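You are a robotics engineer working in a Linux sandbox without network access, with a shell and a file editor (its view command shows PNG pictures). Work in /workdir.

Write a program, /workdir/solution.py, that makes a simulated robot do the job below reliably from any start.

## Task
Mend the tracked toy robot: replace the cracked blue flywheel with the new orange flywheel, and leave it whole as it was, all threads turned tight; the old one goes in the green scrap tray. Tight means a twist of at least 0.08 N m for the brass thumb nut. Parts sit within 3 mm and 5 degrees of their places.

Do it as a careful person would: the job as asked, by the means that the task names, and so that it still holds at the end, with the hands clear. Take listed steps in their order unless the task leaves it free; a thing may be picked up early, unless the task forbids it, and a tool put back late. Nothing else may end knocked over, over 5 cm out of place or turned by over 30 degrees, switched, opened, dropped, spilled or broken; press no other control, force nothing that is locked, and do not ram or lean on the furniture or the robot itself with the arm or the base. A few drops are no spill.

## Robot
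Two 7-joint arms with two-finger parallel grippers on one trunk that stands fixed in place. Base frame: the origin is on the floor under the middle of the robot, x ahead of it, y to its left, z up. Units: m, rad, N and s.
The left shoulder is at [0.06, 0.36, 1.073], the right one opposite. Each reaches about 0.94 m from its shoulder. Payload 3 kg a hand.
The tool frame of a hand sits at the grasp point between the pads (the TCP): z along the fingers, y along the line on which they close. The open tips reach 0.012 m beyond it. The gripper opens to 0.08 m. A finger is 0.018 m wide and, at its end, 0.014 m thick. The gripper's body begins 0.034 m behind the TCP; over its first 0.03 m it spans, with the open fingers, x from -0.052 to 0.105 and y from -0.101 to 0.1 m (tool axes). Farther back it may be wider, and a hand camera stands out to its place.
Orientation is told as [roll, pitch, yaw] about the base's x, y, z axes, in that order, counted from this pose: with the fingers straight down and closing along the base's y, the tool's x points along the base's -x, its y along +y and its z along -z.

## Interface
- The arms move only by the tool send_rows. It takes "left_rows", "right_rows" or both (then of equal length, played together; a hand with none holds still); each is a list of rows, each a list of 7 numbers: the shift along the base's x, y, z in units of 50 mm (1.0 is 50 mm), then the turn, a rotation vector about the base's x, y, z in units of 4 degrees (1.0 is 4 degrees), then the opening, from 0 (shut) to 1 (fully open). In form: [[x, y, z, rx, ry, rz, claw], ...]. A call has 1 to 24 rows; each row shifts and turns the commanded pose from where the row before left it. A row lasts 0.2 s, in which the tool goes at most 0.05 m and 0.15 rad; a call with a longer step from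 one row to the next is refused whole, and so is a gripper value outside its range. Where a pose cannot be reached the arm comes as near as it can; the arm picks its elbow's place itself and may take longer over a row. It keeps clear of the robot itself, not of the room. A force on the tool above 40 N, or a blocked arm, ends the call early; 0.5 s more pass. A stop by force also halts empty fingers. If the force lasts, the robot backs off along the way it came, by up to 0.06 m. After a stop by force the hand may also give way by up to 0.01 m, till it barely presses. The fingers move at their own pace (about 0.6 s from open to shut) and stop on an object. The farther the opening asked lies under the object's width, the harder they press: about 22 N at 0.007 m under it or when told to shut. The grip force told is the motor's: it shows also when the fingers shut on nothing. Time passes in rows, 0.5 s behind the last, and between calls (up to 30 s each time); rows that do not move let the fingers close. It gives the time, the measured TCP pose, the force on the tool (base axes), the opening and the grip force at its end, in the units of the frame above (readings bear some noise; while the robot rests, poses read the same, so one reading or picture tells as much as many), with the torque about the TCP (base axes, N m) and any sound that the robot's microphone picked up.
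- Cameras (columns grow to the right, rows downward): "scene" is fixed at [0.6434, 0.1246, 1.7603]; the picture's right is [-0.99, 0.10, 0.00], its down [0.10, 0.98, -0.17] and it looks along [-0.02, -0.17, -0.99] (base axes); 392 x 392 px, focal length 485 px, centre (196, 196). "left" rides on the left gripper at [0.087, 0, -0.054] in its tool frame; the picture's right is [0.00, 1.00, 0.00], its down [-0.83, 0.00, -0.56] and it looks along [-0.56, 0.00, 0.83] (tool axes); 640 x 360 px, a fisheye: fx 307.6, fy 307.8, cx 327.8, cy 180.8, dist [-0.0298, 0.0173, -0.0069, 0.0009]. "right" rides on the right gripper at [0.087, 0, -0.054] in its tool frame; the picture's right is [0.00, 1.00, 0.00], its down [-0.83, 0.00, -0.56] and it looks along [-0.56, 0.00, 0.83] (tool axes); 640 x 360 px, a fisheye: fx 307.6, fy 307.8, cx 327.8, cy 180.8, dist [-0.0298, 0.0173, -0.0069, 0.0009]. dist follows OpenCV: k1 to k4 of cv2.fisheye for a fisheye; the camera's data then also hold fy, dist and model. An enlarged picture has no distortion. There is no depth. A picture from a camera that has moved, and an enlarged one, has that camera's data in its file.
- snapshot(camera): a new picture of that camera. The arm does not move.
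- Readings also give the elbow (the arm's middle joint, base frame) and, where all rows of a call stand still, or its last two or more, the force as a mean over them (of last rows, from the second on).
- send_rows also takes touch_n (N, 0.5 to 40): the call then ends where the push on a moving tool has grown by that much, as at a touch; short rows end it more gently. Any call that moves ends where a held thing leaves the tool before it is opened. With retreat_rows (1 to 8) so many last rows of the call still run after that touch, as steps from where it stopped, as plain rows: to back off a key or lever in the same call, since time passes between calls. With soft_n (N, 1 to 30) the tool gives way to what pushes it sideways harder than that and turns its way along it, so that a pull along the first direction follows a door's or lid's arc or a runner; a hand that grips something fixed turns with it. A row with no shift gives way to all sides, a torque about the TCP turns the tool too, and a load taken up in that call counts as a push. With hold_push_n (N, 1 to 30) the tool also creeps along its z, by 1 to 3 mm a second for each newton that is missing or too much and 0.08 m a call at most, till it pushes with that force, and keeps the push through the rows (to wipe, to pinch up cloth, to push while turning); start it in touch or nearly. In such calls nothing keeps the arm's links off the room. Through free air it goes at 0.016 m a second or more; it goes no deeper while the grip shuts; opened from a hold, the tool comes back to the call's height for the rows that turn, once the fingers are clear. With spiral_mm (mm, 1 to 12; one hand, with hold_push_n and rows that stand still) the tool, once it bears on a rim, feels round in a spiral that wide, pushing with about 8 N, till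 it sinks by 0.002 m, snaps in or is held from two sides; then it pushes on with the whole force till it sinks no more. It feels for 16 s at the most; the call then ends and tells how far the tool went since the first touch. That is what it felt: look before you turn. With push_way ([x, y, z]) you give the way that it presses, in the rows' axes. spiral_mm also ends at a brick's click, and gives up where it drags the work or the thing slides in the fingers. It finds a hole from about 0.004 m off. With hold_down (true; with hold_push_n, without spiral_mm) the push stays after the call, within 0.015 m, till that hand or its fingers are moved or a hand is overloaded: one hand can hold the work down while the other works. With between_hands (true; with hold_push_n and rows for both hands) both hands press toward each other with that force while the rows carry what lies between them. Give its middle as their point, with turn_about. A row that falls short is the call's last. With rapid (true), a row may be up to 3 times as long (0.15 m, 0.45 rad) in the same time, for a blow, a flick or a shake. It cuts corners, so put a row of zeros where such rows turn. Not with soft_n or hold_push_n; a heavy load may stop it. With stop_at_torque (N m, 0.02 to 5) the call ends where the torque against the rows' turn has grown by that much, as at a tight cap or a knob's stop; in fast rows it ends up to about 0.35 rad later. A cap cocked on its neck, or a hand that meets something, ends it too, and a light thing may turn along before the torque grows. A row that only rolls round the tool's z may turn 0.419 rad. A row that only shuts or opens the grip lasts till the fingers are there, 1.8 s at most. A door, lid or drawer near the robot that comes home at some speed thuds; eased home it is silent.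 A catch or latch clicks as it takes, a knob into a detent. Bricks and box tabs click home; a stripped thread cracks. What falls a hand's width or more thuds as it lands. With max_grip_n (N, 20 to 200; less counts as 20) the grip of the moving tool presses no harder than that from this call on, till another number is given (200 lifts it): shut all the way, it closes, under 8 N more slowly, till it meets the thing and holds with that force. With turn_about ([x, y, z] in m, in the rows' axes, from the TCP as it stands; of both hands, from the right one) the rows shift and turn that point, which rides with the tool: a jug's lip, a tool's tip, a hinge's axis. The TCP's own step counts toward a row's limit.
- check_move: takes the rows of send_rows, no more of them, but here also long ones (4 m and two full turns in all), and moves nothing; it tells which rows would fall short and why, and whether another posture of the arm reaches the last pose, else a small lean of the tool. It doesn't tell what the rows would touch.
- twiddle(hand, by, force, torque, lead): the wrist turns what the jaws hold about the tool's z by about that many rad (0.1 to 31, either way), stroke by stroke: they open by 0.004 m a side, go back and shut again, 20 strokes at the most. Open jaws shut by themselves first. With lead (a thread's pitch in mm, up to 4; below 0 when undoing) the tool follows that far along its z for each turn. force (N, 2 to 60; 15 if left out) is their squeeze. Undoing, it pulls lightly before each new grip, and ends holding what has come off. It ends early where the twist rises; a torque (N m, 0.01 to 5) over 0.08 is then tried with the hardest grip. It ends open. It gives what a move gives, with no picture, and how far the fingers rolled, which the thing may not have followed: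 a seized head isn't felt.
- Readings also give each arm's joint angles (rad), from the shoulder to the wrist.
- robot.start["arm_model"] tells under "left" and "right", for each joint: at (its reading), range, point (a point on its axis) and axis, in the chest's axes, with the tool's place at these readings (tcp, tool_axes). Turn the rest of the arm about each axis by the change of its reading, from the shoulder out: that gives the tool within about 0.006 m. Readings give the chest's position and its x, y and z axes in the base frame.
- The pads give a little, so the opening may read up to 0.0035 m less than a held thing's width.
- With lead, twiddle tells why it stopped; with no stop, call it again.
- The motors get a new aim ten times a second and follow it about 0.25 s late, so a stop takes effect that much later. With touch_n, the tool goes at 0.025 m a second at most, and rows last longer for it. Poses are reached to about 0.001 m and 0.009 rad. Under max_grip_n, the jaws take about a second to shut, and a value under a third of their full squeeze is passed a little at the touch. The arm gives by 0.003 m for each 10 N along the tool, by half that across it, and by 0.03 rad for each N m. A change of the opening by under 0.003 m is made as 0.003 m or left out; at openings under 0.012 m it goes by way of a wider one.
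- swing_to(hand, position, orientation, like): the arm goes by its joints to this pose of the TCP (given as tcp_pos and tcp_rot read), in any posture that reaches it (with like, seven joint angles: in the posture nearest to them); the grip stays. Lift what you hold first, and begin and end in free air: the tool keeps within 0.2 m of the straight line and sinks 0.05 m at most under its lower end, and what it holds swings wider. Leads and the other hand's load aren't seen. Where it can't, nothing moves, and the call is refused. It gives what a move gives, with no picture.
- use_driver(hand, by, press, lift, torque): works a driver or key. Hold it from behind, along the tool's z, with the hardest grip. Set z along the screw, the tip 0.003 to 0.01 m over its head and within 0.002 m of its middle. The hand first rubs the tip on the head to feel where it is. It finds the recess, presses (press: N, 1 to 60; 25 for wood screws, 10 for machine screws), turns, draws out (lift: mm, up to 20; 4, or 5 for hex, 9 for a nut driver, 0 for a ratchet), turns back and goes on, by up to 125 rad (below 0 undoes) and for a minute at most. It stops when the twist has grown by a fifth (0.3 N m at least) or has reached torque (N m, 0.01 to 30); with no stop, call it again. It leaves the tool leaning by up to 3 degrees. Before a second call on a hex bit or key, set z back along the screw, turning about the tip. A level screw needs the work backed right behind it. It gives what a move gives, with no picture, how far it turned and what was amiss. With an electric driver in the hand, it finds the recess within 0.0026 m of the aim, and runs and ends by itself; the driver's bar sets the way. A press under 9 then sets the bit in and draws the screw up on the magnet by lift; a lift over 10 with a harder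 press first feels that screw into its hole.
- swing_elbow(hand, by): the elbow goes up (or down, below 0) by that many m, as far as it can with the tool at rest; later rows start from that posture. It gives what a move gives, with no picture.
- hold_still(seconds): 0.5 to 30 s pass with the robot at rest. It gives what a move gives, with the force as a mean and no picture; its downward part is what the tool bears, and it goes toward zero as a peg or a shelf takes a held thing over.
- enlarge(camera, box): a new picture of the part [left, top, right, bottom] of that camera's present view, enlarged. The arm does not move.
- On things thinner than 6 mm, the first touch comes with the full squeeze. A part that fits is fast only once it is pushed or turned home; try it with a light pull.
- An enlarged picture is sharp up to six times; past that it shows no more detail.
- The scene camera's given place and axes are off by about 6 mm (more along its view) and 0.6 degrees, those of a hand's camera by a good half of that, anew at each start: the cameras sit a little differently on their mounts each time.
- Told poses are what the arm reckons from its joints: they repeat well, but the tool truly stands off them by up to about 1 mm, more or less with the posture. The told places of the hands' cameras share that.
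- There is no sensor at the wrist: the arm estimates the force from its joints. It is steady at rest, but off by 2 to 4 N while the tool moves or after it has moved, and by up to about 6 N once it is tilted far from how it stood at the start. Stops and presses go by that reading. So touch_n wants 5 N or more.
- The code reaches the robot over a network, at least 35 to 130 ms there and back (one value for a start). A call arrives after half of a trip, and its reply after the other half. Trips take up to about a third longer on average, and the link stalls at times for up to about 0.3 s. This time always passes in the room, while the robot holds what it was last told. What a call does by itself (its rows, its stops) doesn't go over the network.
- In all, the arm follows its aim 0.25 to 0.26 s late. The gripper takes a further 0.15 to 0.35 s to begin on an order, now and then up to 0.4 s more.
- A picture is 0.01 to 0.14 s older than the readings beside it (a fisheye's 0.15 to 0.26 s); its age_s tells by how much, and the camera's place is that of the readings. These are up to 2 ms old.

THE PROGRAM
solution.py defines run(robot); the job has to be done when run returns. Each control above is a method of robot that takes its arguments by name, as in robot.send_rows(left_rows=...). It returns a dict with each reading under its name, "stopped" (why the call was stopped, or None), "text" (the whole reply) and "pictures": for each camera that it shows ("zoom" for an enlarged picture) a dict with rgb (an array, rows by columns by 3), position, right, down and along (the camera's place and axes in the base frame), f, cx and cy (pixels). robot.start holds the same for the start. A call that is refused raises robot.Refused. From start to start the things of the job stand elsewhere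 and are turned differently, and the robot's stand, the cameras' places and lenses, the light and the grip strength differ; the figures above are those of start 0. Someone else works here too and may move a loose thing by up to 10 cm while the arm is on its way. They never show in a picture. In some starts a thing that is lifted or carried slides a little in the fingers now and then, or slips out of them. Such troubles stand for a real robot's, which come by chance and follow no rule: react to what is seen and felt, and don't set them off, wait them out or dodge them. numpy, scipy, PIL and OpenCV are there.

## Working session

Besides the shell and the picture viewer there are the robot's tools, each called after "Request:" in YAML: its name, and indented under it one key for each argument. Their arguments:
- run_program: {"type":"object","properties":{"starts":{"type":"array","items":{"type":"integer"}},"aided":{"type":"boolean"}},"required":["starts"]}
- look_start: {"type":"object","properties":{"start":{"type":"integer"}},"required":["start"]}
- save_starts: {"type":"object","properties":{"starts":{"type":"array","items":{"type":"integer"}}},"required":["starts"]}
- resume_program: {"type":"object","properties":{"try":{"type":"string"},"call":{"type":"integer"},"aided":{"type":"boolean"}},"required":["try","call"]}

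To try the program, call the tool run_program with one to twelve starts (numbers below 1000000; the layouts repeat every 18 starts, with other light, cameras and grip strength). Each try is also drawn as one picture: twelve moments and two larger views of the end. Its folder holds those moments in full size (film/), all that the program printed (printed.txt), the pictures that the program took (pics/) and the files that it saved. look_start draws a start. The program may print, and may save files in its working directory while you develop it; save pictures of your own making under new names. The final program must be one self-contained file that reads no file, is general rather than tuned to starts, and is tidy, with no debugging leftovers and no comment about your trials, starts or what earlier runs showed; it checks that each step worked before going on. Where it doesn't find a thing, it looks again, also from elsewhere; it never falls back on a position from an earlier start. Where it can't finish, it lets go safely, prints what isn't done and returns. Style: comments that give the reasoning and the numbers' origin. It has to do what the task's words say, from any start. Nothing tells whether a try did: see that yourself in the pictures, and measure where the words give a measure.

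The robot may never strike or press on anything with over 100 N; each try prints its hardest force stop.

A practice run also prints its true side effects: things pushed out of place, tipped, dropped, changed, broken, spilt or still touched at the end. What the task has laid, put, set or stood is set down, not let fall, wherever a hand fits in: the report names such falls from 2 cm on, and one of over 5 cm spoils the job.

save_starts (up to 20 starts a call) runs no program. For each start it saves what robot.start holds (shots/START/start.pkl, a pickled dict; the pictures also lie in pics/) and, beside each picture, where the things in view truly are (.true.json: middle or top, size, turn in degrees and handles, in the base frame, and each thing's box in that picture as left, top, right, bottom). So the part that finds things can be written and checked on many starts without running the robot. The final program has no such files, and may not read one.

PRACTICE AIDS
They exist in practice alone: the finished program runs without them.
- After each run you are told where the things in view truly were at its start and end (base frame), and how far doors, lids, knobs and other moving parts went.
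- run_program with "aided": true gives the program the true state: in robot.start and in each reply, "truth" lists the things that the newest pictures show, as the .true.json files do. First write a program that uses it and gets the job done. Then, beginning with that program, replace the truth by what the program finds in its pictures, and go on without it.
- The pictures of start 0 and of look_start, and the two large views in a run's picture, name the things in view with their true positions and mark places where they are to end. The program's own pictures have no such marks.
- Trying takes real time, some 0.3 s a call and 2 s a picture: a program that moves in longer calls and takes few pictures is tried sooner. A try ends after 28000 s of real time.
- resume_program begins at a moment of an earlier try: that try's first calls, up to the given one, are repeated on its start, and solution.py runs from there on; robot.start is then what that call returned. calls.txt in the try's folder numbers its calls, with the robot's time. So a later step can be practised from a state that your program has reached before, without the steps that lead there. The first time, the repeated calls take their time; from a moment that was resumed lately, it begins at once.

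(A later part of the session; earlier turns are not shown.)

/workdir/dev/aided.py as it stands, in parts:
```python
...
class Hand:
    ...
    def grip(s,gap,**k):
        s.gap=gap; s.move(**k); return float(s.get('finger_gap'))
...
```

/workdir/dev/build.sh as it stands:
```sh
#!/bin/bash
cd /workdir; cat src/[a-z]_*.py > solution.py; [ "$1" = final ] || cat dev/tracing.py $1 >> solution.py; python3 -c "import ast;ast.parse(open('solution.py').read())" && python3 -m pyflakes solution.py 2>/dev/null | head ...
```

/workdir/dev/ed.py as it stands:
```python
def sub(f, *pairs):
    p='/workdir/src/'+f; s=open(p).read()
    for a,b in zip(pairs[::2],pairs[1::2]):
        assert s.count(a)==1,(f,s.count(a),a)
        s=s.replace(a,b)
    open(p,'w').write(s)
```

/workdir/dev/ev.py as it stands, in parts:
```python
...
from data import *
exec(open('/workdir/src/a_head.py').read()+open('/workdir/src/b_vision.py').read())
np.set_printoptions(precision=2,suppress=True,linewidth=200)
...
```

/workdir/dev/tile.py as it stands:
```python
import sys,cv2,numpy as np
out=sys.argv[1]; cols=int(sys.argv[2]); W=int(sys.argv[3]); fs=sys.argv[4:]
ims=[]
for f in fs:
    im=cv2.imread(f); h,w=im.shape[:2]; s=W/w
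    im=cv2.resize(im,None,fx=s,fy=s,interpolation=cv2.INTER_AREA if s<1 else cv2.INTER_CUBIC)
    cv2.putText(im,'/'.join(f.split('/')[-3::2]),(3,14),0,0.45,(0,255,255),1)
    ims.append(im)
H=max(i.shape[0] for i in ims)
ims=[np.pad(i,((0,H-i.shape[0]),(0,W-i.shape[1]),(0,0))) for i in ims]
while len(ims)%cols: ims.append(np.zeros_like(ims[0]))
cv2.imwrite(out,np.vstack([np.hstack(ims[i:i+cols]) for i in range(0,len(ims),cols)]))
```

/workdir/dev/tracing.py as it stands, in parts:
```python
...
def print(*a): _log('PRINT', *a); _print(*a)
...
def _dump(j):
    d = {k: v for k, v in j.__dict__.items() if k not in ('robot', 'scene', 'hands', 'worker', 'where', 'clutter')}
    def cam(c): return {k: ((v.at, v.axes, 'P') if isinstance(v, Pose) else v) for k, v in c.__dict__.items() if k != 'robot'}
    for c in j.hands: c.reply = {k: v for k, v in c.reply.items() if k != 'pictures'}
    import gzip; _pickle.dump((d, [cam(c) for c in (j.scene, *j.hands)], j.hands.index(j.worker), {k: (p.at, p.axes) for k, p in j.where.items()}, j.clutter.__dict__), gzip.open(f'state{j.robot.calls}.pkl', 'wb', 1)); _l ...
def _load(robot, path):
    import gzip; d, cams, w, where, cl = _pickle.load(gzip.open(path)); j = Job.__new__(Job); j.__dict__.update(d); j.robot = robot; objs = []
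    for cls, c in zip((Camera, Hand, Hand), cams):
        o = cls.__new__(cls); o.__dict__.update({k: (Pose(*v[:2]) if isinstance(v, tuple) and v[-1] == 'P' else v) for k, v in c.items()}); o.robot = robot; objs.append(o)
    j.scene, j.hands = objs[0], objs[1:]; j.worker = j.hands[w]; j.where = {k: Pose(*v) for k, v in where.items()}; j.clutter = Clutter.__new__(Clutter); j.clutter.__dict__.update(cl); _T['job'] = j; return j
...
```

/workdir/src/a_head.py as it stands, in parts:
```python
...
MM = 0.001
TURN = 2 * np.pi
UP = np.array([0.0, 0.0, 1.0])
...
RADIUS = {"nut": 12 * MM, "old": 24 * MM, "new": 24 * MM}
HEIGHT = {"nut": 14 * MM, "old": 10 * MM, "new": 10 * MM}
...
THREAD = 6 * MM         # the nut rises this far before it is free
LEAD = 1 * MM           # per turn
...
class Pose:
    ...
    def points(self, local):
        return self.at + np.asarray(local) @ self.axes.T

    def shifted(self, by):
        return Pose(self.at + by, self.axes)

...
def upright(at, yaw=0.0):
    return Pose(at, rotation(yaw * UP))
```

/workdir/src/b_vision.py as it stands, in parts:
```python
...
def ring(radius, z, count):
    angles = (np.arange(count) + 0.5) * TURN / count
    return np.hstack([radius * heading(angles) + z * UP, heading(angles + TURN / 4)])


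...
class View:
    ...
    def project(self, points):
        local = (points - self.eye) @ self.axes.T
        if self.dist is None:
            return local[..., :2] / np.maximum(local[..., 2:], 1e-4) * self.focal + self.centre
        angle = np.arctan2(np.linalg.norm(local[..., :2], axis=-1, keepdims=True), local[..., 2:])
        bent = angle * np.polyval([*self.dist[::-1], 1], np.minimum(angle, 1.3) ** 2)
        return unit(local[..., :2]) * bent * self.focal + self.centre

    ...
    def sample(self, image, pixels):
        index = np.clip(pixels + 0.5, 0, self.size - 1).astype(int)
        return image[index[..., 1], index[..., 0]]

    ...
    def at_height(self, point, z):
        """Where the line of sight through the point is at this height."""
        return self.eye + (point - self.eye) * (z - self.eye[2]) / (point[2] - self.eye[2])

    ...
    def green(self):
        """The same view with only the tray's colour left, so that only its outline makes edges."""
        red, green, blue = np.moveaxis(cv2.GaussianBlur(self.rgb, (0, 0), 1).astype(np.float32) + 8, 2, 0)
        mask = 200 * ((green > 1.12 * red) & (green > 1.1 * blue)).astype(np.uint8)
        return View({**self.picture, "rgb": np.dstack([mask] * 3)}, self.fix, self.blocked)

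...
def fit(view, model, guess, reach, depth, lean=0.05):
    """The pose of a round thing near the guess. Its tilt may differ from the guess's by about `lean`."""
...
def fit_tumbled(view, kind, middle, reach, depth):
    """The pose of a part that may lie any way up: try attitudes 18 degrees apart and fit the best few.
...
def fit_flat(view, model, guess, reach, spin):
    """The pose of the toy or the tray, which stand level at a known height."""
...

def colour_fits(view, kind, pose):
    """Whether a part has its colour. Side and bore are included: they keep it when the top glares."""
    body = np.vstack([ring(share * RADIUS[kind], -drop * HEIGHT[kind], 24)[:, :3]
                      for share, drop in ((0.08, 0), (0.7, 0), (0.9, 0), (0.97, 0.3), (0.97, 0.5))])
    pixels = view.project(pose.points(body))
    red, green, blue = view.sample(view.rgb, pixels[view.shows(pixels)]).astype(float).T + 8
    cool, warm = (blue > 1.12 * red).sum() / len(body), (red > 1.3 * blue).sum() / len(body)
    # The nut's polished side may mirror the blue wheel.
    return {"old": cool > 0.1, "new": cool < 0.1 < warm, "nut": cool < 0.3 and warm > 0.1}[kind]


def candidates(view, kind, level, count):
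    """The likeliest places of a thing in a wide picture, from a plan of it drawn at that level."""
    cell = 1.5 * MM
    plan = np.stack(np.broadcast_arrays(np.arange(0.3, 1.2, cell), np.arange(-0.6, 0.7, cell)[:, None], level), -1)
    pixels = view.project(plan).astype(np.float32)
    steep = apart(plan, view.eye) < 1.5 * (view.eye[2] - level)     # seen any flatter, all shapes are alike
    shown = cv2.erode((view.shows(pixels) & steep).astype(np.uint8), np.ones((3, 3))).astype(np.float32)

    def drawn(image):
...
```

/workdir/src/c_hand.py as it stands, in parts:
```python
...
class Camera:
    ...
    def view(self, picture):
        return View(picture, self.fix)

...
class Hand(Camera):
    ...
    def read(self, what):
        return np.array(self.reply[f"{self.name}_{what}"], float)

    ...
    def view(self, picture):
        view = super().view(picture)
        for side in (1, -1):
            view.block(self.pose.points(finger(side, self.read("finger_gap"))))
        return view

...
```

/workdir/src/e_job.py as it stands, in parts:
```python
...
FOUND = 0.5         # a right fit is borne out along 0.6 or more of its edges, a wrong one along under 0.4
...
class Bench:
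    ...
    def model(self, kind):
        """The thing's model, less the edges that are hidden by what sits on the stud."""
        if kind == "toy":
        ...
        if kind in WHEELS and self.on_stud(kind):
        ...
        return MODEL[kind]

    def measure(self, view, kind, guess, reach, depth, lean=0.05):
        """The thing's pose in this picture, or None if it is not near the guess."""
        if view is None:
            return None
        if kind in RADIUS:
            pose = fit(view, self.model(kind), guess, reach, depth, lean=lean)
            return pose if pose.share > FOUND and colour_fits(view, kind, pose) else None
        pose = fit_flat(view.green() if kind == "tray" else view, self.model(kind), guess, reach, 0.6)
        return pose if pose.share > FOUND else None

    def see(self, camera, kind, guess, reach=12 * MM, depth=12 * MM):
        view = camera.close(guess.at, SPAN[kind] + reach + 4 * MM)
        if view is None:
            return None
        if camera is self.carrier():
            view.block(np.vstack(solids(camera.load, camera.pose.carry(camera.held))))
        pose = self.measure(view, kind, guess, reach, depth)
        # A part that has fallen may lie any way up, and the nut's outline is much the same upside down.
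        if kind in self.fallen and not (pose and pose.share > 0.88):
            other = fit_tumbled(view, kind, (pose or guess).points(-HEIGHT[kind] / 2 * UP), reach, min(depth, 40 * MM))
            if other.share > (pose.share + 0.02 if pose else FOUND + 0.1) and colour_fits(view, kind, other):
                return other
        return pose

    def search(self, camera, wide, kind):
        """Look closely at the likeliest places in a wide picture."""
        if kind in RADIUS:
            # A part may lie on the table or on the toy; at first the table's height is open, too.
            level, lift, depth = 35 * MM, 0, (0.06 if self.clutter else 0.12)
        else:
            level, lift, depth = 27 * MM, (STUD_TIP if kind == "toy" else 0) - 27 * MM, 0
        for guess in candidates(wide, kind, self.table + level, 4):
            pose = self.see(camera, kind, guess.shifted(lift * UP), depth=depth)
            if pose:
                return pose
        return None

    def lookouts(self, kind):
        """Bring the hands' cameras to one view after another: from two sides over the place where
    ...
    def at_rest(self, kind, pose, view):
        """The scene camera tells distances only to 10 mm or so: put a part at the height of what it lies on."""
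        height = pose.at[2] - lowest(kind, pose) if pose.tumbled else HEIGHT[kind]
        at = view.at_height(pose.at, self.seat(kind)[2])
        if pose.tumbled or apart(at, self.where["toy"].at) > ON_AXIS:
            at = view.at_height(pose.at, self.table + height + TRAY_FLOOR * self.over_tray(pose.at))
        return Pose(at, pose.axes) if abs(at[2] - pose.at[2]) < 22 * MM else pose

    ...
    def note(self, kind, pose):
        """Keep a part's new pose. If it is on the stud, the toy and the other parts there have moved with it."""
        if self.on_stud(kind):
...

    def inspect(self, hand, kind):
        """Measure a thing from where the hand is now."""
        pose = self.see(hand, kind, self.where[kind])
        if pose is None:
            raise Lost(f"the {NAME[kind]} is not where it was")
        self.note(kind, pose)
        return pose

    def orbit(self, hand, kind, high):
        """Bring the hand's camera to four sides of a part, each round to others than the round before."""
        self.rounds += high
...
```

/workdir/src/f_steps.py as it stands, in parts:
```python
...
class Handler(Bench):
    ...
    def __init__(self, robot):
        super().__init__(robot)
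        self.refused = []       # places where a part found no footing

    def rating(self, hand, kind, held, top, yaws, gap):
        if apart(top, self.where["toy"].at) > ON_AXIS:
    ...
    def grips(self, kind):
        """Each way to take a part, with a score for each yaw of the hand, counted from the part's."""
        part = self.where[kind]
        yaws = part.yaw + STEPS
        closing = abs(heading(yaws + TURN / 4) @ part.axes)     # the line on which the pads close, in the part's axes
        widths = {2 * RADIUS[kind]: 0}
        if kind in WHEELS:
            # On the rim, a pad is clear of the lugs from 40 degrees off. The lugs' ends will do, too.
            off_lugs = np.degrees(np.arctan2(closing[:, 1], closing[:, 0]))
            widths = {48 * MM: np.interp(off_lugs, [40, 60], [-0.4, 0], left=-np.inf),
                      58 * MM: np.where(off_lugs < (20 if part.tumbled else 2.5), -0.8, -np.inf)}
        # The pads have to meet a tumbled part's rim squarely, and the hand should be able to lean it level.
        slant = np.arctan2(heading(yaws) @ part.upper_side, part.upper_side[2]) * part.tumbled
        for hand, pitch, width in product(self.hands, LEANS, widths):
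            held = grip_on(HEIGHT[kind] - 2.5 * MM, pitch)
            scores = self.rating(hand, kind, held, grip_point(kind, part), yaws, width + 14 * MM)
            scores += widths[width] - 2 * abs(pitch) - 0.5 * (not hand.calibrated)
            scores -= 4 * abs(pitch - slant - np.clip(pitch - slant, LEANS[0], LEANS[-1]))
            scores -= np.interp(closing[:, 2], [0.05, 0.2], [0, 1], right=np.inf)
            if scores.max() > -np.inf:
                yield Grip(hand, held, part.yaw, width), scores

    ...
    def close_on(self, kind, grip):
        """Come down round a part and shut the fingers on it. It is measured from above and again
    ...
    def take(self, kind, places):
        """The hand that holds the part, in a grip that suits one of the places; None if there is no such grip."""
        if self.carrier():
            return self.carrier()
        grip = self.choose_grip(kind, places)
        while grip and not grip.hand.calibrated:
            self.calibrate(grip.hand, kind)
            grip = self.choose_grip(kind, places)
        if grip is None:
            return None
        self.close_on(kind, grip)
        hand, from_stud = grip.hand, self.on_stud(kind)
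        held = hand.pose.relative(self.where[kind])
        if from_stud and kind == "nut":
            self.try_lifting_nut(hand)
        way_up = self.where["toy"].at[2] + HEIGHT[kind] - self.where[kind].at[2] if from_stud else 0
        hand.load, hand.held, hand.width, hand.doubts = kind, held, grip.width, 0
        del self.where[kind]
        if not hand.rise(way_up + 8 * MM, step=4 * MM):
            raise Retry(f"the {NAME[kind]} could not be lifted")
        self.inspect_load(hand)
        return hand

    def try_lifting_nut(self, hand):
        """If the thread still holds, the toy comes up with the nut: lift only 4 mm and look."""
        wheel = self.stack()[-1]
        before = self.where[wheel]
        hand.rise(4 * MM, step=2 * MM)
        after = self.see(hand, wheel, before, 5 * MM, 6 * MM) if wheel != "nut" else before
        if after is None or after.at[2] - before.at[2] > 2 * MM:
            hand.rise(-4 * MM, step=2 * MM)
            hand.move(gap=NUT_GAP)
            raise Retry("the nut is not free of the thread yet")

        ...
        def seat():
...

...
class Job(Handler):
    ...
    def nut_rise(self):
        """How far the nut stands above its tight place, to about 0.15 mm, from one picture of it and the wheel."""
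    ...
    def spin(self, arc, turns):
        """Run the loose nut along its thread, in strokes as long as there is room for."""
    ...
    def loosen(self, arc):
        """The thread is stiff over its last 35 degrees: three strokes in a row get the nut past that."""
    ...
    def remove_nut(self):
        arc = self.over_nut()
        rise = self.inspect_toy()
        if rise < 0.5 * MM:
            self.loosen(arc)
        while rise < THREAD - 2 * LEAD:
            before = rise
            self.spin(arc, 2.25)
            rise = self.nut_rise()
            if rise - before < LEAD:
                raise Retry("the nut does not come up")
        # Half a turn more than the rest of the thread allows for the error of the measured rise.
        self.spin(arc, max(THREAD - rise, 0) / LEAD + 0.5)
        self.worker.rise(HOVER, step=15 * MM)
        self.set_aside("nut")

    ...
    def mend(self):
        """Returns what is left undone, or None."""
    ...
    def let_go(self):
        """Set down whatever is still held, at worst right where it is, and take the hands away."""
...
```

```bash
cd /workdir; sed -n '/ 485.7       TUMBLED/,$p' runs/034_start35/trace.txt | grep -v "find \| -> <\|stroke\|tray\|STATE\|back_off\|take \|-> pic\|wheel <\|toy <\|stud <" | sed 's/\[Place.*\]) *\]//' | cut -c1-130 | head -24; grep -h TUMBLED -B1 runs/0{28,34}_*/trace.txt | grep -v '^--' | awk '{print $2,$3,$9,$10,$11,$12,$13}' | paste - - | sort -k12,12n | awk '{print $2,"|",$5,$7,"|",$12,$14}' | tr -d '>' | column -c 200
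```

```text
 485.7       TUMBLED pic118 nut <[0.7256, 0.0183, 0.8631] yaw -0.7 tilt 14.4 s 0.70> 0.9s
 485.7 set_aside nut
 485.7     choose_grip nut  -> Grip(left lean 0.00 yaw -2.46 w 0.024)
 485.7     close_on nut Grip(left lean 0.00 yaw -2.46 w 0.024)
 493.4       fit pic121 nut <[0.7285, 0.0205, 0.872] yaw -1.3 tilt 13.9 s 0.30> off [2.8, 2.2, 8.9]
 493.4       TUMBLED pic121 nut <[0.7274, 0.0196, 0.871] yaw 1.2 tilt 0.1 s 0.94> 2.0s
 493.4 PRINT Trying to lay the thumb nut level again: the thumb nut lies otherwise than was planned for.
 493.4 lug_error -> -0.0011
 493.4 last_look
 493.4   find_all
 500.7       fit pic125 nut <[0.7268, 0.0192, 0.8693] yaw 0.8 tilt 0.5 s 0.65> off [-0.6, -0.3, -1.7]
 500.7       TUMBLED pic125 nut <[0.7256, 0.0183, 0.8631] yaw -0.3 tilt 14.4 s 0.70> 0.8s
 500.7 set_aside nut
 500.7     choose_grip nut  -> Grip(left lean 0.00 yaw -2.45 w 0.024)
 500.7     close_on nut Grip(left lean 0.00 yaw -2.45 w 0.024)
 508.3       fit pic128 nut <[0.7284, 0.0205, 0.8721] yaw 0.3 tilt 14.6 s 0.29> off [2.8, 2.1, 9.0]
 508.3       TUMBLED pic128 nut <[0.7271, 0.0195, 0.8709] yaw 1.2 tilt 0.1 s 0.93> 2.0s
 508.3 PRINT Trying to lay the thumb nut level again: the thumb nut lies otherwise than was planned for.
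 508.3 lug_error -> -0.0020
 508.3 last_look
 508.3   find_all
 515.5       fit pic132 nut <[0.7268, 0.0192, 0.8693] yaw 0.8 tilt 0.6 s 0.67> off [-0.3, -0.3, -1.5]
 515.5       TUMBLED pic132 nut <[0.7256, 0.0183, 0.8628] yaw -0.6 tilt 14.4 s 0.69> 0.9s
 515.5 set_aside nutbash: column: command not found
```

```bash
cd /workdir; python3 - <<'E'
exec(open('dev/ed.py').read())
s=open('src/b_vision.py').read()
a=s.index("def colour_fits"); b=s.index("def candidates")
s=s[:a]+'''def colour_fits(view, kind, pose):
    """Whether a part has its colour. Side and bore are included: they keep it best when the top glares.
    In all lights, log red/blue is under 0.05 on most of the blue wheel and over 0.2 on the others."""
    body = np.vstack([ring(share * RADIUS[kind], -drop * HEIGHT[kind], 24)[:, :3]
                      for share, drop in ((0.08, 0), (0.7, 0), (0.9, 0), (0.97, 0.3), (0.97, 0.5))])
    red, _, blue = view.sample(view.rgb, view.project(pose.points(body))).astype(float).T + 8
    return (np.median(np.log(red / blue)) < 0.13) == (kind == "old")


'''+s[b:]
open('src/b_vision.py','w').write(s)
sub('e_job.py',
'''            pose = fit(view, self.model(kind), guess, reach, depth, lean=lean)
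            return pose if pose.share > FOUND and colour_fits(view, kind, pose) else None
        pose = fit_flat(view.green() if kind == "tray" else view, self.model(kind), guess, reach, 0.6)
        return''','''            pose = fit(view, self.model(kind), guess, reach, depth, lean=lean)
        else:
            pose = fit_flat(view.green() if kind == "tray" else view, self.model(kind), guess, reach, 0.6)
        return''',
'''    def see(self, camera, kind, guess, reach=12 * MM, depth=12 * MM):
''','''    def see(self, camera, kind, guess, reach=12 * MM, depth=12 * MM, by_colour=True):
        """Take an enlarged picture and measure the thing in it."""
''',
'''            other = fit_tumbled(view, kind, (pose or guess).points(-HEIGHT[kind] / 2 * UP), reach, min(depth, 40 * MM))
            if other.share > (pose.share + 0.02 if pose else FOUND + 0.1) and colour_fits(view, kind, other):
                return other
        return pose
''','''            middle = (pose or guess).points(-HEIGHT[kind] / 2 * UP)
            other = fit_tumbled(view, kind, middle, reach, min(depth, 40 * MM))
            # From as far off as the scene camera, a slight tilt is hard to tell from none.
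            margin = 0.15 if camera is self.scene and other.tilt < 0.4 else 0.02
            if other.share > (pose.share + margin if pose else FOUND + 0.1):
                pose = other
        return None if pose and by_colour and kind in RADIUS and not colour_fits(view, kind, pose) else pose
''',
'''        for guess in candidates(wide, kind, self.table + level, 4):
            pose = self.see(camera, kind, guess.shifted(lift * UP), depth=depth)
            if pose:
                return pose
''','''        for guess in candidates(wide, kind, self.table + level, 4):
            # In a wide picture the toy's two red ends are much alike.
            for turn in (0, TURN / 2) if kind == "toy" else (0,):
                pose = self.see(camera, kind, upright(guess.at + lift * UP, guess.yaw + turn), depth=depth)
                if pose:
                    return pose
''',
'''        at = view.at_height(pose.at, self.seat(kind)[2])
''','''        seat = self.seat(kind)[2]
        at = view.at_height(pose.at, np.clip(pose.at[2], seat, seat + THREAD * (kind == "nut")))
''',
'''        """Measure a thing from where the hand is now."""
        pose = self.see(hand, kind, self.where[kind])
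''','''        """Measure a thing from where the hand is now. Its place tells well enough which wheel it is."""
        pose = self.see(hand, kind, self.where[kind], by_colour=False)
''',
'''        self.note(kind, pose)
        return pose
''','''        self.note(kind, pose)
        if not pose.tumbled:
            self.fallen.discard(kind)
        return pose
''')
sub('f_steps.py',
'''        self.refused = []       # places where a part found no footing
''','''        self.refused = []       # places where a part found no footing
        self.missed = []        # the grips that have been tried in vain since the last good one
''',
'''            if scores.max() > -np.inf:
''','''            scores -= 0.3 * sum(abs(yaws - grip.yaw) < 0.4 for grip in self.missed if grip.hand is hand)
            if scores.max() > -np.inf:
''',
'''        self.close_on(kind, grip)
''','''        self.missed.append(grip)
        self.close_on(kind, grip)
        self.missed.clear()
''',
'self.see(hand, wheel, before, 5 * MM, 6 * MM) if','self.see(hand, wheel, before, 5 * MM, 6 * MM, by_colour=False) if',
'''            self.loosen(arc)
''','''            self.loosen(arc)
        elif rise > THREAD - LEAD:
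            # A nut that has fallen back on the stud jams on the end of the thread until it is run on a little.
            self.spin(arc, -1)
            rise = self.nut_rise()
''')
s=open('dev/tracing.py').read()
s=s.replace("j = Job.__new__(Job); j.__dict__.update(d)","j = Job.__new__(Job); j.missed = []; j.__dict__.update(d)").replace("'where', 'clutter')}","'where', 'clutter', 'missed')}")
open('dev/tracing.py','w').write(s)
E
cat > dev/resume.sh <<'E'
#!/bin/bash
# resume.sh run call : build a program that goes on from that state
cd /workdir; cat > dev/x.py <<F
def _run(robot):
    j = _load(robot, '/workdir/runs/$1/state$2.pkl')
    $3
    undone = j.mend(); j.let_go(); print('undone', undone)
F
dev/build.sh dev/x.py
E
chmod +x dev/resume.sh; dev/resume.sh 034_start38 110
```

```text
1887 solution.py
```

Request:
resume_program:
  try: "034_start38"
  call: 110

```text
start 38: the program ran to its end; ended at 428 s after 183 calls; force stops 0; side effects: none; picture: runs/035_start38/film.png
truly, at the start (base frame, m): tracked toy robot middle [0.537, 0.091, 0.833], turned -145.0 degrees; orange flywheel middle [0.513, 0.21, 0.805], turned 144.0 degrees; brass thumb nut middle [0.54, 0.093, 0.863], turned -145.0 degrees; cracked blue flywheel middle [0.54, 0.093, 0.851], turned -145.0 degrees; green scrap tray top [0.59, -0.08, 0.804], turned -87.0 degrees; green scrap tray middle [0.59, -0.08, 0.813], turned -87.0 degrees; blue score dial middle [0.803, -0.119, 0.817], turned to 0.0 degrees (shut 0.0, open 200.0); blue armour brick middle [0.791, 0.425, 0.842], turned 10.0 degrees; white flipper toy robot rear wheels middle [0.794, 0.425, 0.811], turned to -0.0 degrees (shut 0.0, open 360.0); red score dial middle [0.803, -0.027, 0.817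], turned to 0.0 degrees (shut 0.0, open 200.0); white flipper toy robot middle [0.831, 0.432, 0.819], turned 10.0 degrees; grey scoop of the white robot middle [0.848, 0.435, 0.824], turned to -0.0 degrees (shut 0.0, open 70.0); white flipper toy robot front wheels middle [0.838, 0.433, 0.811], turned to -0.0 degrees (shut 0.0, open 360.0); trophy cup middle [0.785, 0.1, 0.853], turned -100.0 degrees
truly, at the end (base frame, m): tracked toy robot middle [0.537, 0.091, 0.833], turned -157.0 degrees; orange flywheel middle [0.541, 0.093, 0.851], turned -156.0 degrees; brass thumb nut middle [0.541, 0.093, 0.863], turned 176.0 degrees; cracked blue flywheel middle [0.59, -0.079, 0.809], turned -144.0 degrees; green scrap tray top [0.59, -0.08, 0.804], turned -87.0 degrees
truly, parts that move: blue score dial turns from 0 (shut) to 200 (open) degrees: 0 at the start, 0 to 0 on the way, 0 at the end; white flipper toy robot rear wheels turns from 0 (shut) to 360 (open) degrees: -0 at the start, -0 to -0 on the way, -0 at the end; red score dial turns from 0 (shut) to 200 (open) degrees: 0 at the start, 0 to 0 on the way, 0 at the end; grey scoop of the white robot turns from 0 (shut) to 70 (open) degrees: -0 at the start, -0 to -0 on the way, -0 at the end; white flipper toy robot front wheels turns from 0 (shut) to 360 (open) degrees: -0 at the start, -0 to -0 on the way, -0 at the end
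undone None
```

```bash
cd /workdir; dev/build.sh
```

```text
1883 solution.py
```

Request:
run_program:
  starts: [34,1052,2053,3054,4055,5056,6057,7058,8059,9060]

```text
start 34: the program ran to its end; ended at 367 s after 243 calls; force stops 0; side effects: none; picture: runs/036_start34/film.png
truly, at the start (base frame, m): tracked toy robot middle [0.554, 0.069, 0.833], turned -120.0 degrees; orange flywheel middle [0.687, 0.14, 0.805], turned -83.0 degrees; brass thumb nut middle [0.557, 0.073, 0.863], turned -120.0 degrees; cracked blue flywheel middle [0.557, 0.073, 0.851], turned -120.0 degrees; green scrap tray top [0.59, -0.08, 0.804], turned -87.0 degrees; green scrap tray middle [0.59, -0.08, 0.813], turned -87.0 degrees; trophy cup middle [0.785, 0.1, 0.853], turned -100.0 degrees; blue score dial middle [0.803, -0.118, 0.817], turned to 0.0 degrees (shut 0.0, open 200.0); red score dial middle [0.803, -0.027, 0.817], turned to 0.0 degrees (shut 0.0, open 200.0)
truly, at the end (base frame, m): tracked toy robot middle [0.555, 0.071, 0.833], turned -120.0 degrees; orange flywheel middle [0.558, 0.075, 0.851], turned -118.0 degrees; brass thumb nut middle [0.558, 0.075, 0.863], turned -3.0 degrees; cracked blue flywheel middle [0.59, -0.081, 0.809], turned -119.0 degrees; green scrap tray top [0.59, -0.08, 0.804], turned -87.0 degrees
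truly, parts that move: blue score dial turns from 0 (shut) to 200 (open) degrees: 0 at the start, 0 to 0 on the way, 0 at the end; red score dial turns from 0 (shut) to 200 (open) degrees: 0 at the start, 0 to 0 on the way, 0 at the end; white flipper toy robot rear wheels turns from 0 (shut) to 360 (open) degrees: -0 at the start, -0 to -0 on the way, -0 at the end; white flipper toy robot front wheels turns from 0 (shut) to 360 (open) degrees: -0 at the start, -0 to -0 on the way, -0 at the end; grey scoop of the white robot turns from 0 (shut) to 70 (open) degrees: -0 at the start, -0 to -0 on the way, -0 at the end
The toy robot is mended.

start 1052: the program ran to its end; ended at 448 s after 303 calls; force stops 0; side effects: none; picture: runs/036_start1052/film.png
truly, at the start (base frame, m): tracked toy robot middle [0.707, 0.046, 0.833], turned -132.0 degrees; orange flywheel middle [0.769, 0.168, 0.805], turned 160.0 degrees; brass thumb nut middle [0.71, 0.049, 0.863], turned -132.0 degrees; cracked blue flywheel middle [0.71, 0.049, 0.851], turned -132.0 degrees; green scrap tray top [0.74, -0.13, 0.804], turned -87.0 degrees; green scrap tray middle [0.74, -0.13, 0.813], turned -87.0 degrees; blue armour brick middle [0.941, 0.375, 0.842], turned 10.0 degrees; white flipper toy robot rear wheels middle [0.944, 0.375, 0.811], turned to -0.0 degrees (shut 0.0, open 360.0)
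truly, at the end (base frame, m): tracked toy robot middle [0.704, 0.049, 0.833], turned -134.0 degrees; orange flywheel middle [0.707, 0.052, 0.851], turned -133.0 degrees; brass thumb nut middle [0.707, 0.052, 0.863], turned 39.0 degrees; cracked blue flywheel middle [0.739, -0.13, 0.809], turned -129.0 degrees; green scrap tray top [0.74, -0.13, 0.804], turned -87.0 degrees
truly, parts that move: white flipper toy robot rear wheels turns from 0 (shut) to 360 (open) degrees: -0 at the start, -0 to -0 on the way, -0 at the end; red score dial turns from 0 (shut) to 200 (open) degrees: 0 at the start, 0 to 0 on the way, 0 at the end; blue score dial turns from 0 (shut) to 200 (open) degrees: 0 at the start, 0 to 0 on the way, 0 at the end; grey scoop of the white robot turns from 0 (shut) to 70 (open) degrees: -0 at the start, -0 to -0 on the way, -0 at the end; white flipper toy robot front wheels turns from 0 (shut) to 360 (open) degrees: -0 at the start, -0 to -0 on the way, -0 at the end
Trying to put on the new wheel: the orange flywheel is not where it was.
The toy robot is mended.

start 2053: the program ran to its end; ended at 360 s after 236 calls; force stops 0; side effects: none; picture: runs/036_start2053/film.png
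truly, at the start (base frame, m): tracked toy robot middle [0.612, 0.015, 0.833], turned -93.0 degrees; orange flywheel middle [0.708, 0.218, 0.805], turned -86.0 degrees; brass thumb nut middle [0.612, 0.019, 0.863], turned -93.0 degrees; cracked blue flywheel middle [0.612, 0.019, 0.851], turned -93.0 degrees; green scrap tray top [0.69, -0.13, 0.804], turned -87.0 degrees; green scrap tray middle [0.69, -0.13, 0.813], turned -87.0 degrees; blue armour brick middle [0.891, 0.375, 0.842], turned 10.0 degrees; white flipper toy robot rear wheels middle [0.894, 0.375, 0.811], turned to -0.0 degrees (shut 0.0, open 360.0); blue score dial middle [0.903, -0.169, 0.817], turned to 0.0 degrees (shut 0.0, open 200.0)
truly, at the end (base frame, m): tracked toy robot middle [0.61, 0.013, 0.833], turned -105.0 degrees; orange flywheel middle [0.611, 0.017, 0.851], turned -103.0 degrees; brass thumb nut middle [0.611, 0.017, 0.863], turned 124.0 degrees; cracked blue flywheel middle [0.69, -0.128, 0.809], turned -78.0 degrees; green scrap tray top [0.69, -0.13, 0.804], turned -87.0 degrees
truly, parts that move: white flipper toy robot rear wheels turns from 0 (shut) to 360 (open) degrees: -0 at the start, -0 to -0 on the way, -0 at the end; blue score dial turns from 0 (shut) to 200 (open) degrees: 0 at the start, 0 to 0 on the way, 0 at the end; red score dial turns from 0 (shut) to 200 (open) degrees: 0 at the start, 0 to 0 on the way, 0 at the end; white flipper toy robot front wheels turns from 0 (shut) to 360 (open) degrees: -0 at the start, -0 to -0 on the way, -0 at the end; grey scoop of the white robot turns from 0 (shut) to 70 (open) degrees: -0 at the start, -0 to -0 on the way, -0 at the end
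The toy robot is mended.

start 3054: the program ran to its end; ended at 520 s after 350 calls; force stops 0; side effects: none; picture: runs/036_start3054/film.png
truly, at the start (base frame, m): tracked toy robot middle [0.68, -0.011, 0.833], turned -155.0 degrees; orange flywheel middle [0.732, 0.138, 0.805], turned -6.0 degrees; brass thumb nut middle [0.685, -0.009, 0.863], turned -155.0 degrees; cracked blue flywheel middle [0.685, -0.01, 0.851], turned -155.0 degrees; green scrap tray top [0.64, -0.18, 0.804], turned -87.0 degrees; green scrap tray middle [0.64, -0.18, 0.813], turned -87.0 degrees; blue armour brick middle [0.841, 0.325, 0.842], turned 10.0 degrees; blue score dial middle [0.853, -0.219, 0.817], turned to 0.0 degrees (shut 0.0, open 200.0); white flipper toy robot rear wheels middle [0.844, 0.325, 0.811], turned to -0.0 degrees (shut 0.0, open 360.0); white flipper toy robot middle [0.881, 0.332, 0.819], turned 10.0 degrees; red score dial middle [0.853, -0.127, 0.817], turned to 0.0 degrees (shut 0.0, open 200.0); grey scoop of the white robot middle [0.898, 0.335, 0.824], turned to -0.0 degrees (shut 0.0, open 70.0); white flipper toy robot front wheels middle [0.888, 0.333, 0.811], turned to -0.0 degrees (shut 0.0, open 360.0); trophy cup middle [0.835, 0.0, 0.853], turned -100.0 degrees
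truly, at the end (base frame, m): tracked toy robot middle [0.679, -0.011, 0.833], turned -166.0 degrees; orange flywheel middle [0.682, -0.01, 0.851], turned 13.0 degrees; brass thumb nut middle [0.683, -0.01, 0.863], turned 67.0 degrees; cracked blue flywheel middle [0.641, -0.18, 0.809], turned -145.0 degrees; green scrap tray top [0.64, -0.18, 0.804], turned -87.0 degrees; green scrap tray middle [0.64, -0.18, 0.813], turned -87.0 degrees
truly, parts that move: blue score dial turns from 0 (shut) to 200 (open) degrees: 0 at the start, 0 to 0 on the way, 0 at the end; white flipper toy robot rear wheels turns from 0 (shut) to 360 (open) degrees: -0 at the start, -0 to -0 on the way, -0 at the end; red score dial turns from 0 (shut) to 200 (open) degrees: 0 at the start, 0 to 0 on the way, 0 at the end; grey scoop of the white robot turns from 0 (shut) to 70 (open) degrees: -0 at the start, -0 to -0 on the way, -0 at the end; white flipper toy robot front wheels turns from 0 (shut) to 360 (open) degrees: -0 at the start, -0 to -0 on the way, -0 at the end; dial turns from 0 (shut) to 355 (open) degrees: 0 at the start, 0 to 0 on the way, 0 at the end; bell plunger slides from 0 (shut) to 6 (open) mm: -0 at the start, -0 to -0 on the way, -0 at the end
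Trying to put on the new wheel: the orange flywheel could not be seen from enough sides.
The toy robot is mended.

start 4055: the program ran to its end; ended at 387 s after 258 calls; force stops 0; side effects: none; picture: runs/036_start4055/film.png
truly, at the start (base frame, m): tracked toy robot middle [0.646, 0.035, 0.833], turned -145.0 degrees; orange flywheel middle [0.766, 0.016, 0.805], turned -61.0 degrees; brass thumb nut middle [0.65, 0.038, 0.863], turned -145.0 degrees; cracked blue flywheel middle [0.65, 0.038, 0.851], turned -145.0 degrees; green scrap tray top [0.69, -0.13, 0.804], turned -87.0 degrees; green scrap tray middle [0.69, -0.13, 0.813], turned -87.0 degrees
truly, at the end (base frame, m): tracked toy robot middle [0.644, 0.038, 0.833], turned -157.0 degrees; orange flywheel middle [0.648, 0.04, 0.851], turned -155.0 degrees; brass thumb nut middle [0.648, 0.04, 0.863], turned 22.0 degrees; cracked blue flywheel middle [0.687, -0.129, 0.809], turned -141.0 degrees; green scrap tray top [0.69, -0.13, 0.804], turned -87.0 degrees
truly, parts that move: red score dial turns from 0 (shut) to 200 (open) degrees: 0 at the start, 0 to 0 on the way, 0 at the end; blue score dial turns from 0 (shut) to 200 (open) degrees: 0 at the start, 0 to 0 on the way, 0 at the end; white flipper toy robot rear wheels turns from 0 (shut) to 360 (open) degrees: -0 at the start, -0 to -0 on the way, -0 at the end; white flipper toy robot front wheels turns from 0 (shut) to 360 (open) degrees: -0 at the start, -0 to -0 on the way, -0 at the end; grey scoop of the white robot turns from 0 (shut) to 70 (open) degrees: -0 at the start, -0 to -0 on the way, -0 at the end
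The toy robot is mended.

start 5056: the program ran to its end; ended at 365 s after 242 calls; force stops 0; side effects: none; picture: runs/036_start5056/film.png
truly, at the start (base frame, m): tracked toy robot middle [0.554, 0.069, 0.833], turned -120.0 degrees; orange flywheel middle [0.687, 0.139, 0.805], turned -83.0 degrees; brass thumb nut middle [0.557, 0.073, 0.863], turned -120.0 degrees; cracked blue flywheel middle [0.557, 0.073, 0.851], turned -120.0 degrees; green scrap tray top [0.59, -0.08, 0.804], turned -87.0 degrees; green scrap tray middle [0.59, -0.08, 0.813], turned -87.0 degrees; blue score dial middle [0.803, -0.119, 0.817], turned to 0.0 degrees (shut 0.0, open 200.0); red score dial middle [0.803, -0.027, 0.817], turned to 0.0 degrees (shut 0.0, open 200.0); trophy cup middle [0.785, 0.1, 0.853], turned -100.0 degrees
truly, at the end (base frame, m): tracked toy robot middle [0.557, 0.069, 0.833], turned -129.0 degrees; orange flywheel middle [0.56, 0.073, 0.851], turned -129.0 degrees; brass thumb nut middle [0.56, 0.073, 0.863], turned 14.0 degrees; cracked blue flywheel middle [0.589, -0.08, 0.809], turned -118.0 degrees; green scrap tray top [0.59, -0.08, 0.804], turned -87.0 degrees
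truly, parts that move: blue score dial turns from 0 (shut) to 200 (open) degrees: 0 at the start, 0 to 0 on the way, 0 at the end; red score dial turns from 0 (shut) to 200 (open) degrees: 0 at the start, 0 to 0 on the way, 0 at the end; white flipper toy robot rear wheels turns from 0 (shut) to 360 (open) degrees: -0 at the start, -0 to -0 on the way, -0 at the end; white flipper toy robot front wheels turns from 0 (shut) to 360 (open) degrees: -0 at the start, -0 to -0 on the way, -0 at the end; grey scoop of the white robot turns from 0 (shut) to 70 (open) degrees: -0 at the start, -0 to -0 on the way, -0 at the end
The toy robot is mended.

start 6057: the program ran to its end; ended at 490 s after 332 calls; force stops 0; side effects: none; picture: runs/036_start6057/film.png
truly, at the start (base frame, m): tracked toy robot middle [0.743, 0.108, 0.833], turned -125.0 degrees; orange flywheel middle [0.692, 0.271, 0.805], turned -138.0 degrees; brass thumb nut middle [0.746, 0.112, 0.863], turned -125.0 degrees; cracked blue flywheel middle [0.746, 0.112, 0.851], turned -125.0 degrees; green scrap tray top [0.69, -0.08, 0.804], turned -87.0 degrees; green scrap tray middle [0.69, -0.08, 0.813], turned -87.0 degrees; blue armour brick middle [0.891, 0.425, 0.842], turned 10.0 degrees; white flipper toy robot rear wheels middle [0.894, 0.425, 0.811], turned to -0.0 degrees (shut 0.0, open 360.0)
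truly, at the end (base frame, m): tracked toy robot middle [0.729, 0.117, 0.833], turned -138.0 degrees; orange flywheel middle [0.733, 0.12, 0.851], turned -138.0 degrees; brass thumb nut middle [0.733, 0.12, 0.863], turned 30.0 degrees; cracked blue flywheel middle [0.691, -0.079, 0.809], turned -122.0 degrees; green scrap tray top [0.69, -0.08, 0.804], turned -87.0 degrees
truly, parts that move: white flipper toy robot rear wheels turns from 0 (shut) to 360 (open) degrees: -0 at the start, -0 to -0 on the way, -0 at the end; red score dial turns from 0 (shut) to 200 (open) degrees: 0 at the start, 0 to 0 on the way, 0 at the end; blue score dial turns from 0 (shut) to 200 (open) degrees: 0 at the start, 0 to 0 on the way, 0 at the end; grey scoop of the white robot turns from 0 (shut) to 70 (open) degrees: -0 at the start, -0 to -0 on the way, -0 at the end; white flipper toy robot front wheels turns from 0 (shut) to 360 (open) degrees: -0 at the start, -0 to -0 on the way, -0 at the end
The toy robot is mended.

start 7058: the program ran to its end; ended at 402 s after 263 calls; force stops 0; side effects: none; picture: runs/036_start7058/film.png
truly, at the start (base frame, m): tracked toy robot middle [0.537, 0.091, 0.833], turned -145.0 degrees; orange flywheel middle [0.513, 0.21, 0.805], turned 144.0 degrees; brass thumb nut middle [0.54, 0.093, 0.863], turned -145.0 degrees; cracked blue flywheel middle [0.54, 0.093, 0.851], turned -145.0 degrees; green scrap tray top [0.59, -0.08, 0.804], turned -87.0 degrees; blue score dial middle [0.803, -0.119, 0.817], turned to 0.0 degrees (shut 0.0, open 200.0); green scrap tray middle [0.59, -0.08, 0.813], turned -87.0 degrees; red score dial middle [0.803, -0.027, 0.817], turned to 0.0 degrees (shut 0.0, open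 200.0); trophy cup middle [0.785, 0.1, 0.853], turned -100.0 degrees; blue armour brick middle [0.791, 0.425, 0.842], turned 10.0 degrees
truly, at the end (base frame, m): tracked toy robot middle [0.534, 0.094, 0.833], turned -154.0 degrees; orange flywheel middle [0.538, 0.097, 0.851], turned -152.0 degrees; brass thumb nut middle [0.538, 0.096, 0.863], turned -77.0 degrees; cracked blue flywheel middle [0.592, -0.079, 0.809], turned -143.0 degrees; green scrap tray top [0.59, -0.08, 0.804], turned -87.0 degrees
truly, parts that move: blue score dial turns from 0 (shut) to 200 (open) degrees: 0 at the start, 0 to 0 on the way, 0 at the end; red score dial turns from 0 (shut) to 200 (open) degrees: 0 at the start, 0 to 0 on the way, 0 at the end; white flipper toy robot rear wheels turns from 0 (shut) to 360 (open) degrees: -0 at the start, -0 to -0 on the way, -0 at the end; white flipper toy robot front wheels turns from 0 (shut) to 360 (open) degrees: -0 at the start, -0 to -0 on the way, -0 at the end; grey scoop of the white robot turns from 0 (shut) to 70 (open) degrees: -0 at the start, -0 to -0 on the way, -0 at the end
Trying to put on the new wheel: the orange flywheel is not where it was.
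Trying to put the nut back on: the left hand was stopped on its way.
The toy robot is mended.

start 8059: the program ran to its end; ended at 450 s after 289 calls; force stops 0; side effects: none; picture: runs/036_start8059/film.png
truly, at the start (base frame, m): tracked toy robot middle [0.653, -0.03, 0.833], turned -180.0 degrees; orange flywheel middle [0.772, 0.182, 0.805], turned -95.0 degrees; brass thumb nut middle [0.658, -0.03, 0.863], turned -180.0 degrees; cracked blue flywheel middle [0.657, -0.03, 0.851], turned -180.0 degrees; green scrap tray top [0.69, -0.23, 0.804], turned -87.0 degrees; green scrap tray middle [0.69, -0.23, 0.813], turned -87.0 degrees; blue armour brick middle [0.89, 0.275, 0.842], turned 10.0 degrees; blue score dial middle [0.903, -0.268, 0.817], turned to 0.0 degrees (shut 0.0, open 200.0); white flipper toy robot rear wheels middle [0.894, 0.275, 0.811], turned to -0.0 degrees (shut 0.0, open 360.0); trophy cup middle [0.885, -0.05, 0.853], turned -100.0 degrees; red score dial middle [0.903, -0.177, 0.817], turned to 0.0 degrees (shut 0.0, open 200.0)
truly, at the end (base frame, m): tracked toy robot middle [0.649, -0.028, 0.833], turned 169.0 degrees; orange flywheel middle [0.652, -0.029, 0.851], turned 170.0 degrees; brass thumb nut middle [0.653, -0.029, 0.863], turned 33.0 degrees; cracked blue flywheel middle [0.69, -0.228, 0.809], turned -171.0 degrees; green scrap tray top [0.69, -0.23, 0.804], turned -87.0 degrees
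truly, parts that move: blue score dial turns from 0 (shut) to 200 (open) degrees: 0 at the start, 0 to 0 on the way, 0 at the end; white flipper toy robot rear wheels turns from 0 (shut) to 360 (open) degrees: -0 at the start, -0 to -0 on the way, -0 at the end; red score dial turns from 0 (shut) to 200 (open) degrees: 0 at the start, 0 to 0 on the way, 0 at the end; grey scoop of the white robot turns from 0 (shut) to 70 (open) degrees: -0 at the start, -0 to -0 on the way, -0 at the end; white flipper toy robot front wheels turns from 0 (shut) to 360 (open) degrees: -0 at the start, -0 to -0 on the way, -0 at the end; dial turns from 0 (shut) to 355 (open) degrees: 0 at the start, 0 to 0 on the way, 0 at the end; bell plunger slides from 0 (shut) to 6 (open) mm: -0 at the start, -0 to -0 on the way, -0 at the end
The toy robot is mended.

start 9060: the program ran to its end; ended at 455 s after 294 calls; force stops 0; side effects: none; picture: runs/036_start9060/film.png
truly, at the start (base frame, m): tracked toy robot middle [0.595, 0.141, 0.833], turned -159.0 degrees; orange flywheel middle [0.599, 0.27, 0.805], turned -131.0 degrees; brass thumb nut middle [0.6, 0.143, 0.863], turned -159.0 degrees; cracked blue flywheel middle [0.6, 0.143, 0.851], turned -159.0 degrees; green scrap tray top [0.59, -0.08, 0.804], turned -87.0 degrees; green scrap tray middle [0.59, -0.08, 0.813], turned -87.0 degrees; blue score dial middle [0.803, -0.119, 0.817], turned to 0.0 degrees (shut 0.0, open 200.0); red score dial middle [0.803, -0.027, 0.817], turned to 0.0 degrees (shut 0.0, open 200.0); trophy cup middle [0.785, 0.1, 0.853], turned -100.0 degrees; index card middle [0.95, -0.07, 0.8], turned -87.0 degrees; blue armour brick middle [0.791, 0.425, 0.842],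 turned 10.0 degrees
truly, at the end (base frame, m): tracked toy robot middle [0.591, 0.145, 0.833], turned -168.0 degrees; orange flywheel middle [0.595, 0.146, 0.851], turned -167.0 degrees; brass thumb nut middle [0.595, 0.146, 0.863], turned -41.0 degrees; cracked blue flywheel middle [0.587, -0.081, 0.809], turned -157.0 degrees; green scrap tray top [0.59, -0.08, 0.804], turned -87.0 degrees
truly, parts that move: blue score dial turns from 0 (shut) to 200 (open) degrees: 0 at the start, 0 to 0 on the way, 0 at the end; red score dial turns from 0 (shut) to 200 (open) degrees: 0 at the start, 0 to 0 on the way, 0 at the end; white flipper toy robot rear wheels turns from 0 (shut) to 360 (open) degrees: -0 at the start, -0 to -0 on the way, -0 at the end; grey scoop of the white robot turns from 0 (shut) to 70 (open) degrees: -0 at the start, -0 to -0 on the way, -0 at the end; white flipper toy robot front wheels turns from 0 (shut) to 360 (open) degrees: -0 at the start, -0 to -0 on the way, -0 at the end
Trying to put on the new wheel: the orange flywheel is not where it was.
Trying to put the nut back on: the left hand was stopped on its way.
The toy robot is mended.
```

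```bash
cd /workdir; for r in runs/036_start{7058,9060}; do grep -A16 "left the tool" $r/trace.txt | grep "STOP\|nut <\|toy <" | sed 's/stopped in row \([0-9]*\).*goal/row \1 goal/' | cut -c1-170; done; grep -h "left the tool" runs/0{17,21,24}*/trace.txt | sed 's/stopped in row \([0-9]*\).*goal/row \1 goal/' | cut -c1-150; grep -B14 "enough sides" runs/036_start3054/trace.txt | cut -c1-140; python3 dev/tile.py dev/t.png 2 640 runs/036_start7058/p0{03,05}.png runs/034_start38/p050.png runs/034_start38/p053.png
```

```text
 267.2   STOP left row 6 goal [ 0.5362  0.0951  0.9038 -0.0049  0.0073 -1.4855  0.    ] at [0.588  0.1792 0.8624] F [1.3 0.5 1.3] gap 0.0
 274.9     fit_flat pic73 toy <[0.5373, 0.0949, 0.8672] yaw -142.8 tilt 0.0 s 0.82> off [1.3, -0.4, -0.2]
 274.9     fit pic75 nut <[0.5934, 0.1871, 0.8564] yaw -17.8 tilt 1.8 s 0.26> off [5.5, 7.7, -5.5]
 274.9     TUMBLED pic75 nut <[0.5936, 0.1866, 0.8564] yaw -1.0 tilt 18.2 s 0.40> 0.8s
 274.9     fit pic76 nut <[0.5953, 0.1889, 0.8177] yaw -3.0 tilt 1.3 s 0.59> off [1.3, 1.4, -17.9]
 274.9     TUMBLED pic76 nut <[0.5953, 0.1889, 0.817] yaw -3.0 tilt 4.2 s 0.64> 0.8s
 249.0   STOP left row 11 goal [ 0.5971  0.1429  0.9047  0.0004 -0.0021 -0.9532  0.    ] at [0.5976 0.1168 0.8925] F [ 0.7 -1.6  1.3] gap 0.0
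 256.3     fit_flat pic64 toy <[0.5969, 0.1432, 0.8673] yaw -157.7 tilt 0.0 s 0.95> off [0.1, -0.4, -0.1]
 256.3     fit pic66 nut <[0.605, 0.1274, 0.8897] yaw 5.0 tilt 1.4 s 0.16> off [7.8, 9.9, -1.4]
 256.3     TUMBLED pic66 nut <[0.5995, 0.1168, 0.8842] yaw -17.7 tilt 89.7 s 0.27> 0.9s
 256.3     fit pic67 nut <[0.6848, 0.0143, 0.8073] yaw 3.8 tilt 1.9 s 0.57> off [-2.2, -0.7, -28.2]
 256.3     TUMBLED pic67 nut <[0.6844, 0.0145, 0.7862] yaw 3.3 tilt 177.9 s 0.78> 0.8s
 260.6     STOP right row 5 goal [ 0.7194 -0.023   0.8905  0.     -0.      0.3414  0.    ] at [ 0.7192 -0.0237  0.8775] F [-0.4  0.3  0.1] gap 0.0361
 245.6       STOP left row 9 goal [ 0.6642  0.0898  0.8274 -0.0044  0.006  -0.515   0.    ] at [0.6996 0.0625 0.8636] F [ 0.1  1.1 -1. ] gap 0.0
 409.7     STOP left row 11 goal [ 0.7704  0.0385  1.0413  0.      0.     -3.0408  0.    ] at [0.754  0.0069 1.0419] F [-1.1 -0.3  0.5] gap 0.0
 508.8     STOP left row 4 goal [ 0.7705  0.0404  1.0413  0.      0.     -3.0384  0.    ] at [0.7614 0.0198 0.9185] F [ 0.9  0.8 -2.9] gap 0.0
 218.8     choose_grip new [Place([0.683, -0.01, 0.857])] -> Grip(left lean 0.00 yaw -2.73 w 0.048)
 218.8     calibrate left new
 228.9       fit pic45 wheel <[0.7334, 0.1351, 0.8148] yaw -6.3 tilt 0.4 s 0.91> off [2.4, -0.9, 3.9]
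 228.9       camera [-0.  -1.7  2.5] [0.13 0.06 0.04] [0.734  0.1347 0.8109] misfit 0.4 0.8109
 232.9       fit pic47 wheel <[0.7348, 0.1395, 0.8116] yaw -5.6 tilt 0.3 s 0.91> off [0.8, 4.8, 0.7]
 232.9       camera [-2.3 -0.4  3.8] [0.12 0.04 0.09] [0.7322 0.1375 0.8109] misfit 0.5 0.8109
 236.8       fit pic49 wheel <[0.7317, 0.1375, 0.8109] yaw -6.6 tilt 0.2 s 0.93> off [-0.5, -0.0, -0.0]
 236.8       camera [-2.5 -0.2  3.9] [0.13 0.07 0.11] [0.732  0.1374 0.8109] misfit 0.4 0.8109
 240.7       fit pic51 wheel <[0.7319, 0.1372, 0.8111] yaw -5.9 tilt 0.1 s 0.88> off [-0.1, -0.3, 0.2]
 240.7       camera [-2.6 -0.1  3.9] [0.14 0.08 0.12] [0.732  0.1374 0.8109] misfit 0.4 0.8109
 243.4       fit pic52 wheel <[0.7367, 0.146, 0.8184] yaw 25.9 tilt 0.7 s 0.18> off [4.7, 8.6, 7.5]
 247.3       fit pic53 wheel <[0.7189, 0.1309, 0.8161] yaw 40.7 tilt 0.9 s 0.14> off [-13.1, -6.5, 5.2]
 251.2       fit pic54 wheel <[0.7313, 0.1433, 0.8055] yaw -54.7 tilt 0.9 s 0.10> off [-0.7, 6.0, -5.4]
 255.1       fit pic55 wheel <[0.7326, 0.1296, 0.8101] yaw -43.3 tilt 0.6 s 0.14> off [0.5, -7.8, -0.8]
 255.1 PRINT Trying to put on the new wheel: the orange flywheel could not be seen from enough sides.grep: runs/017*/trace.txt: No such file or directory
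```

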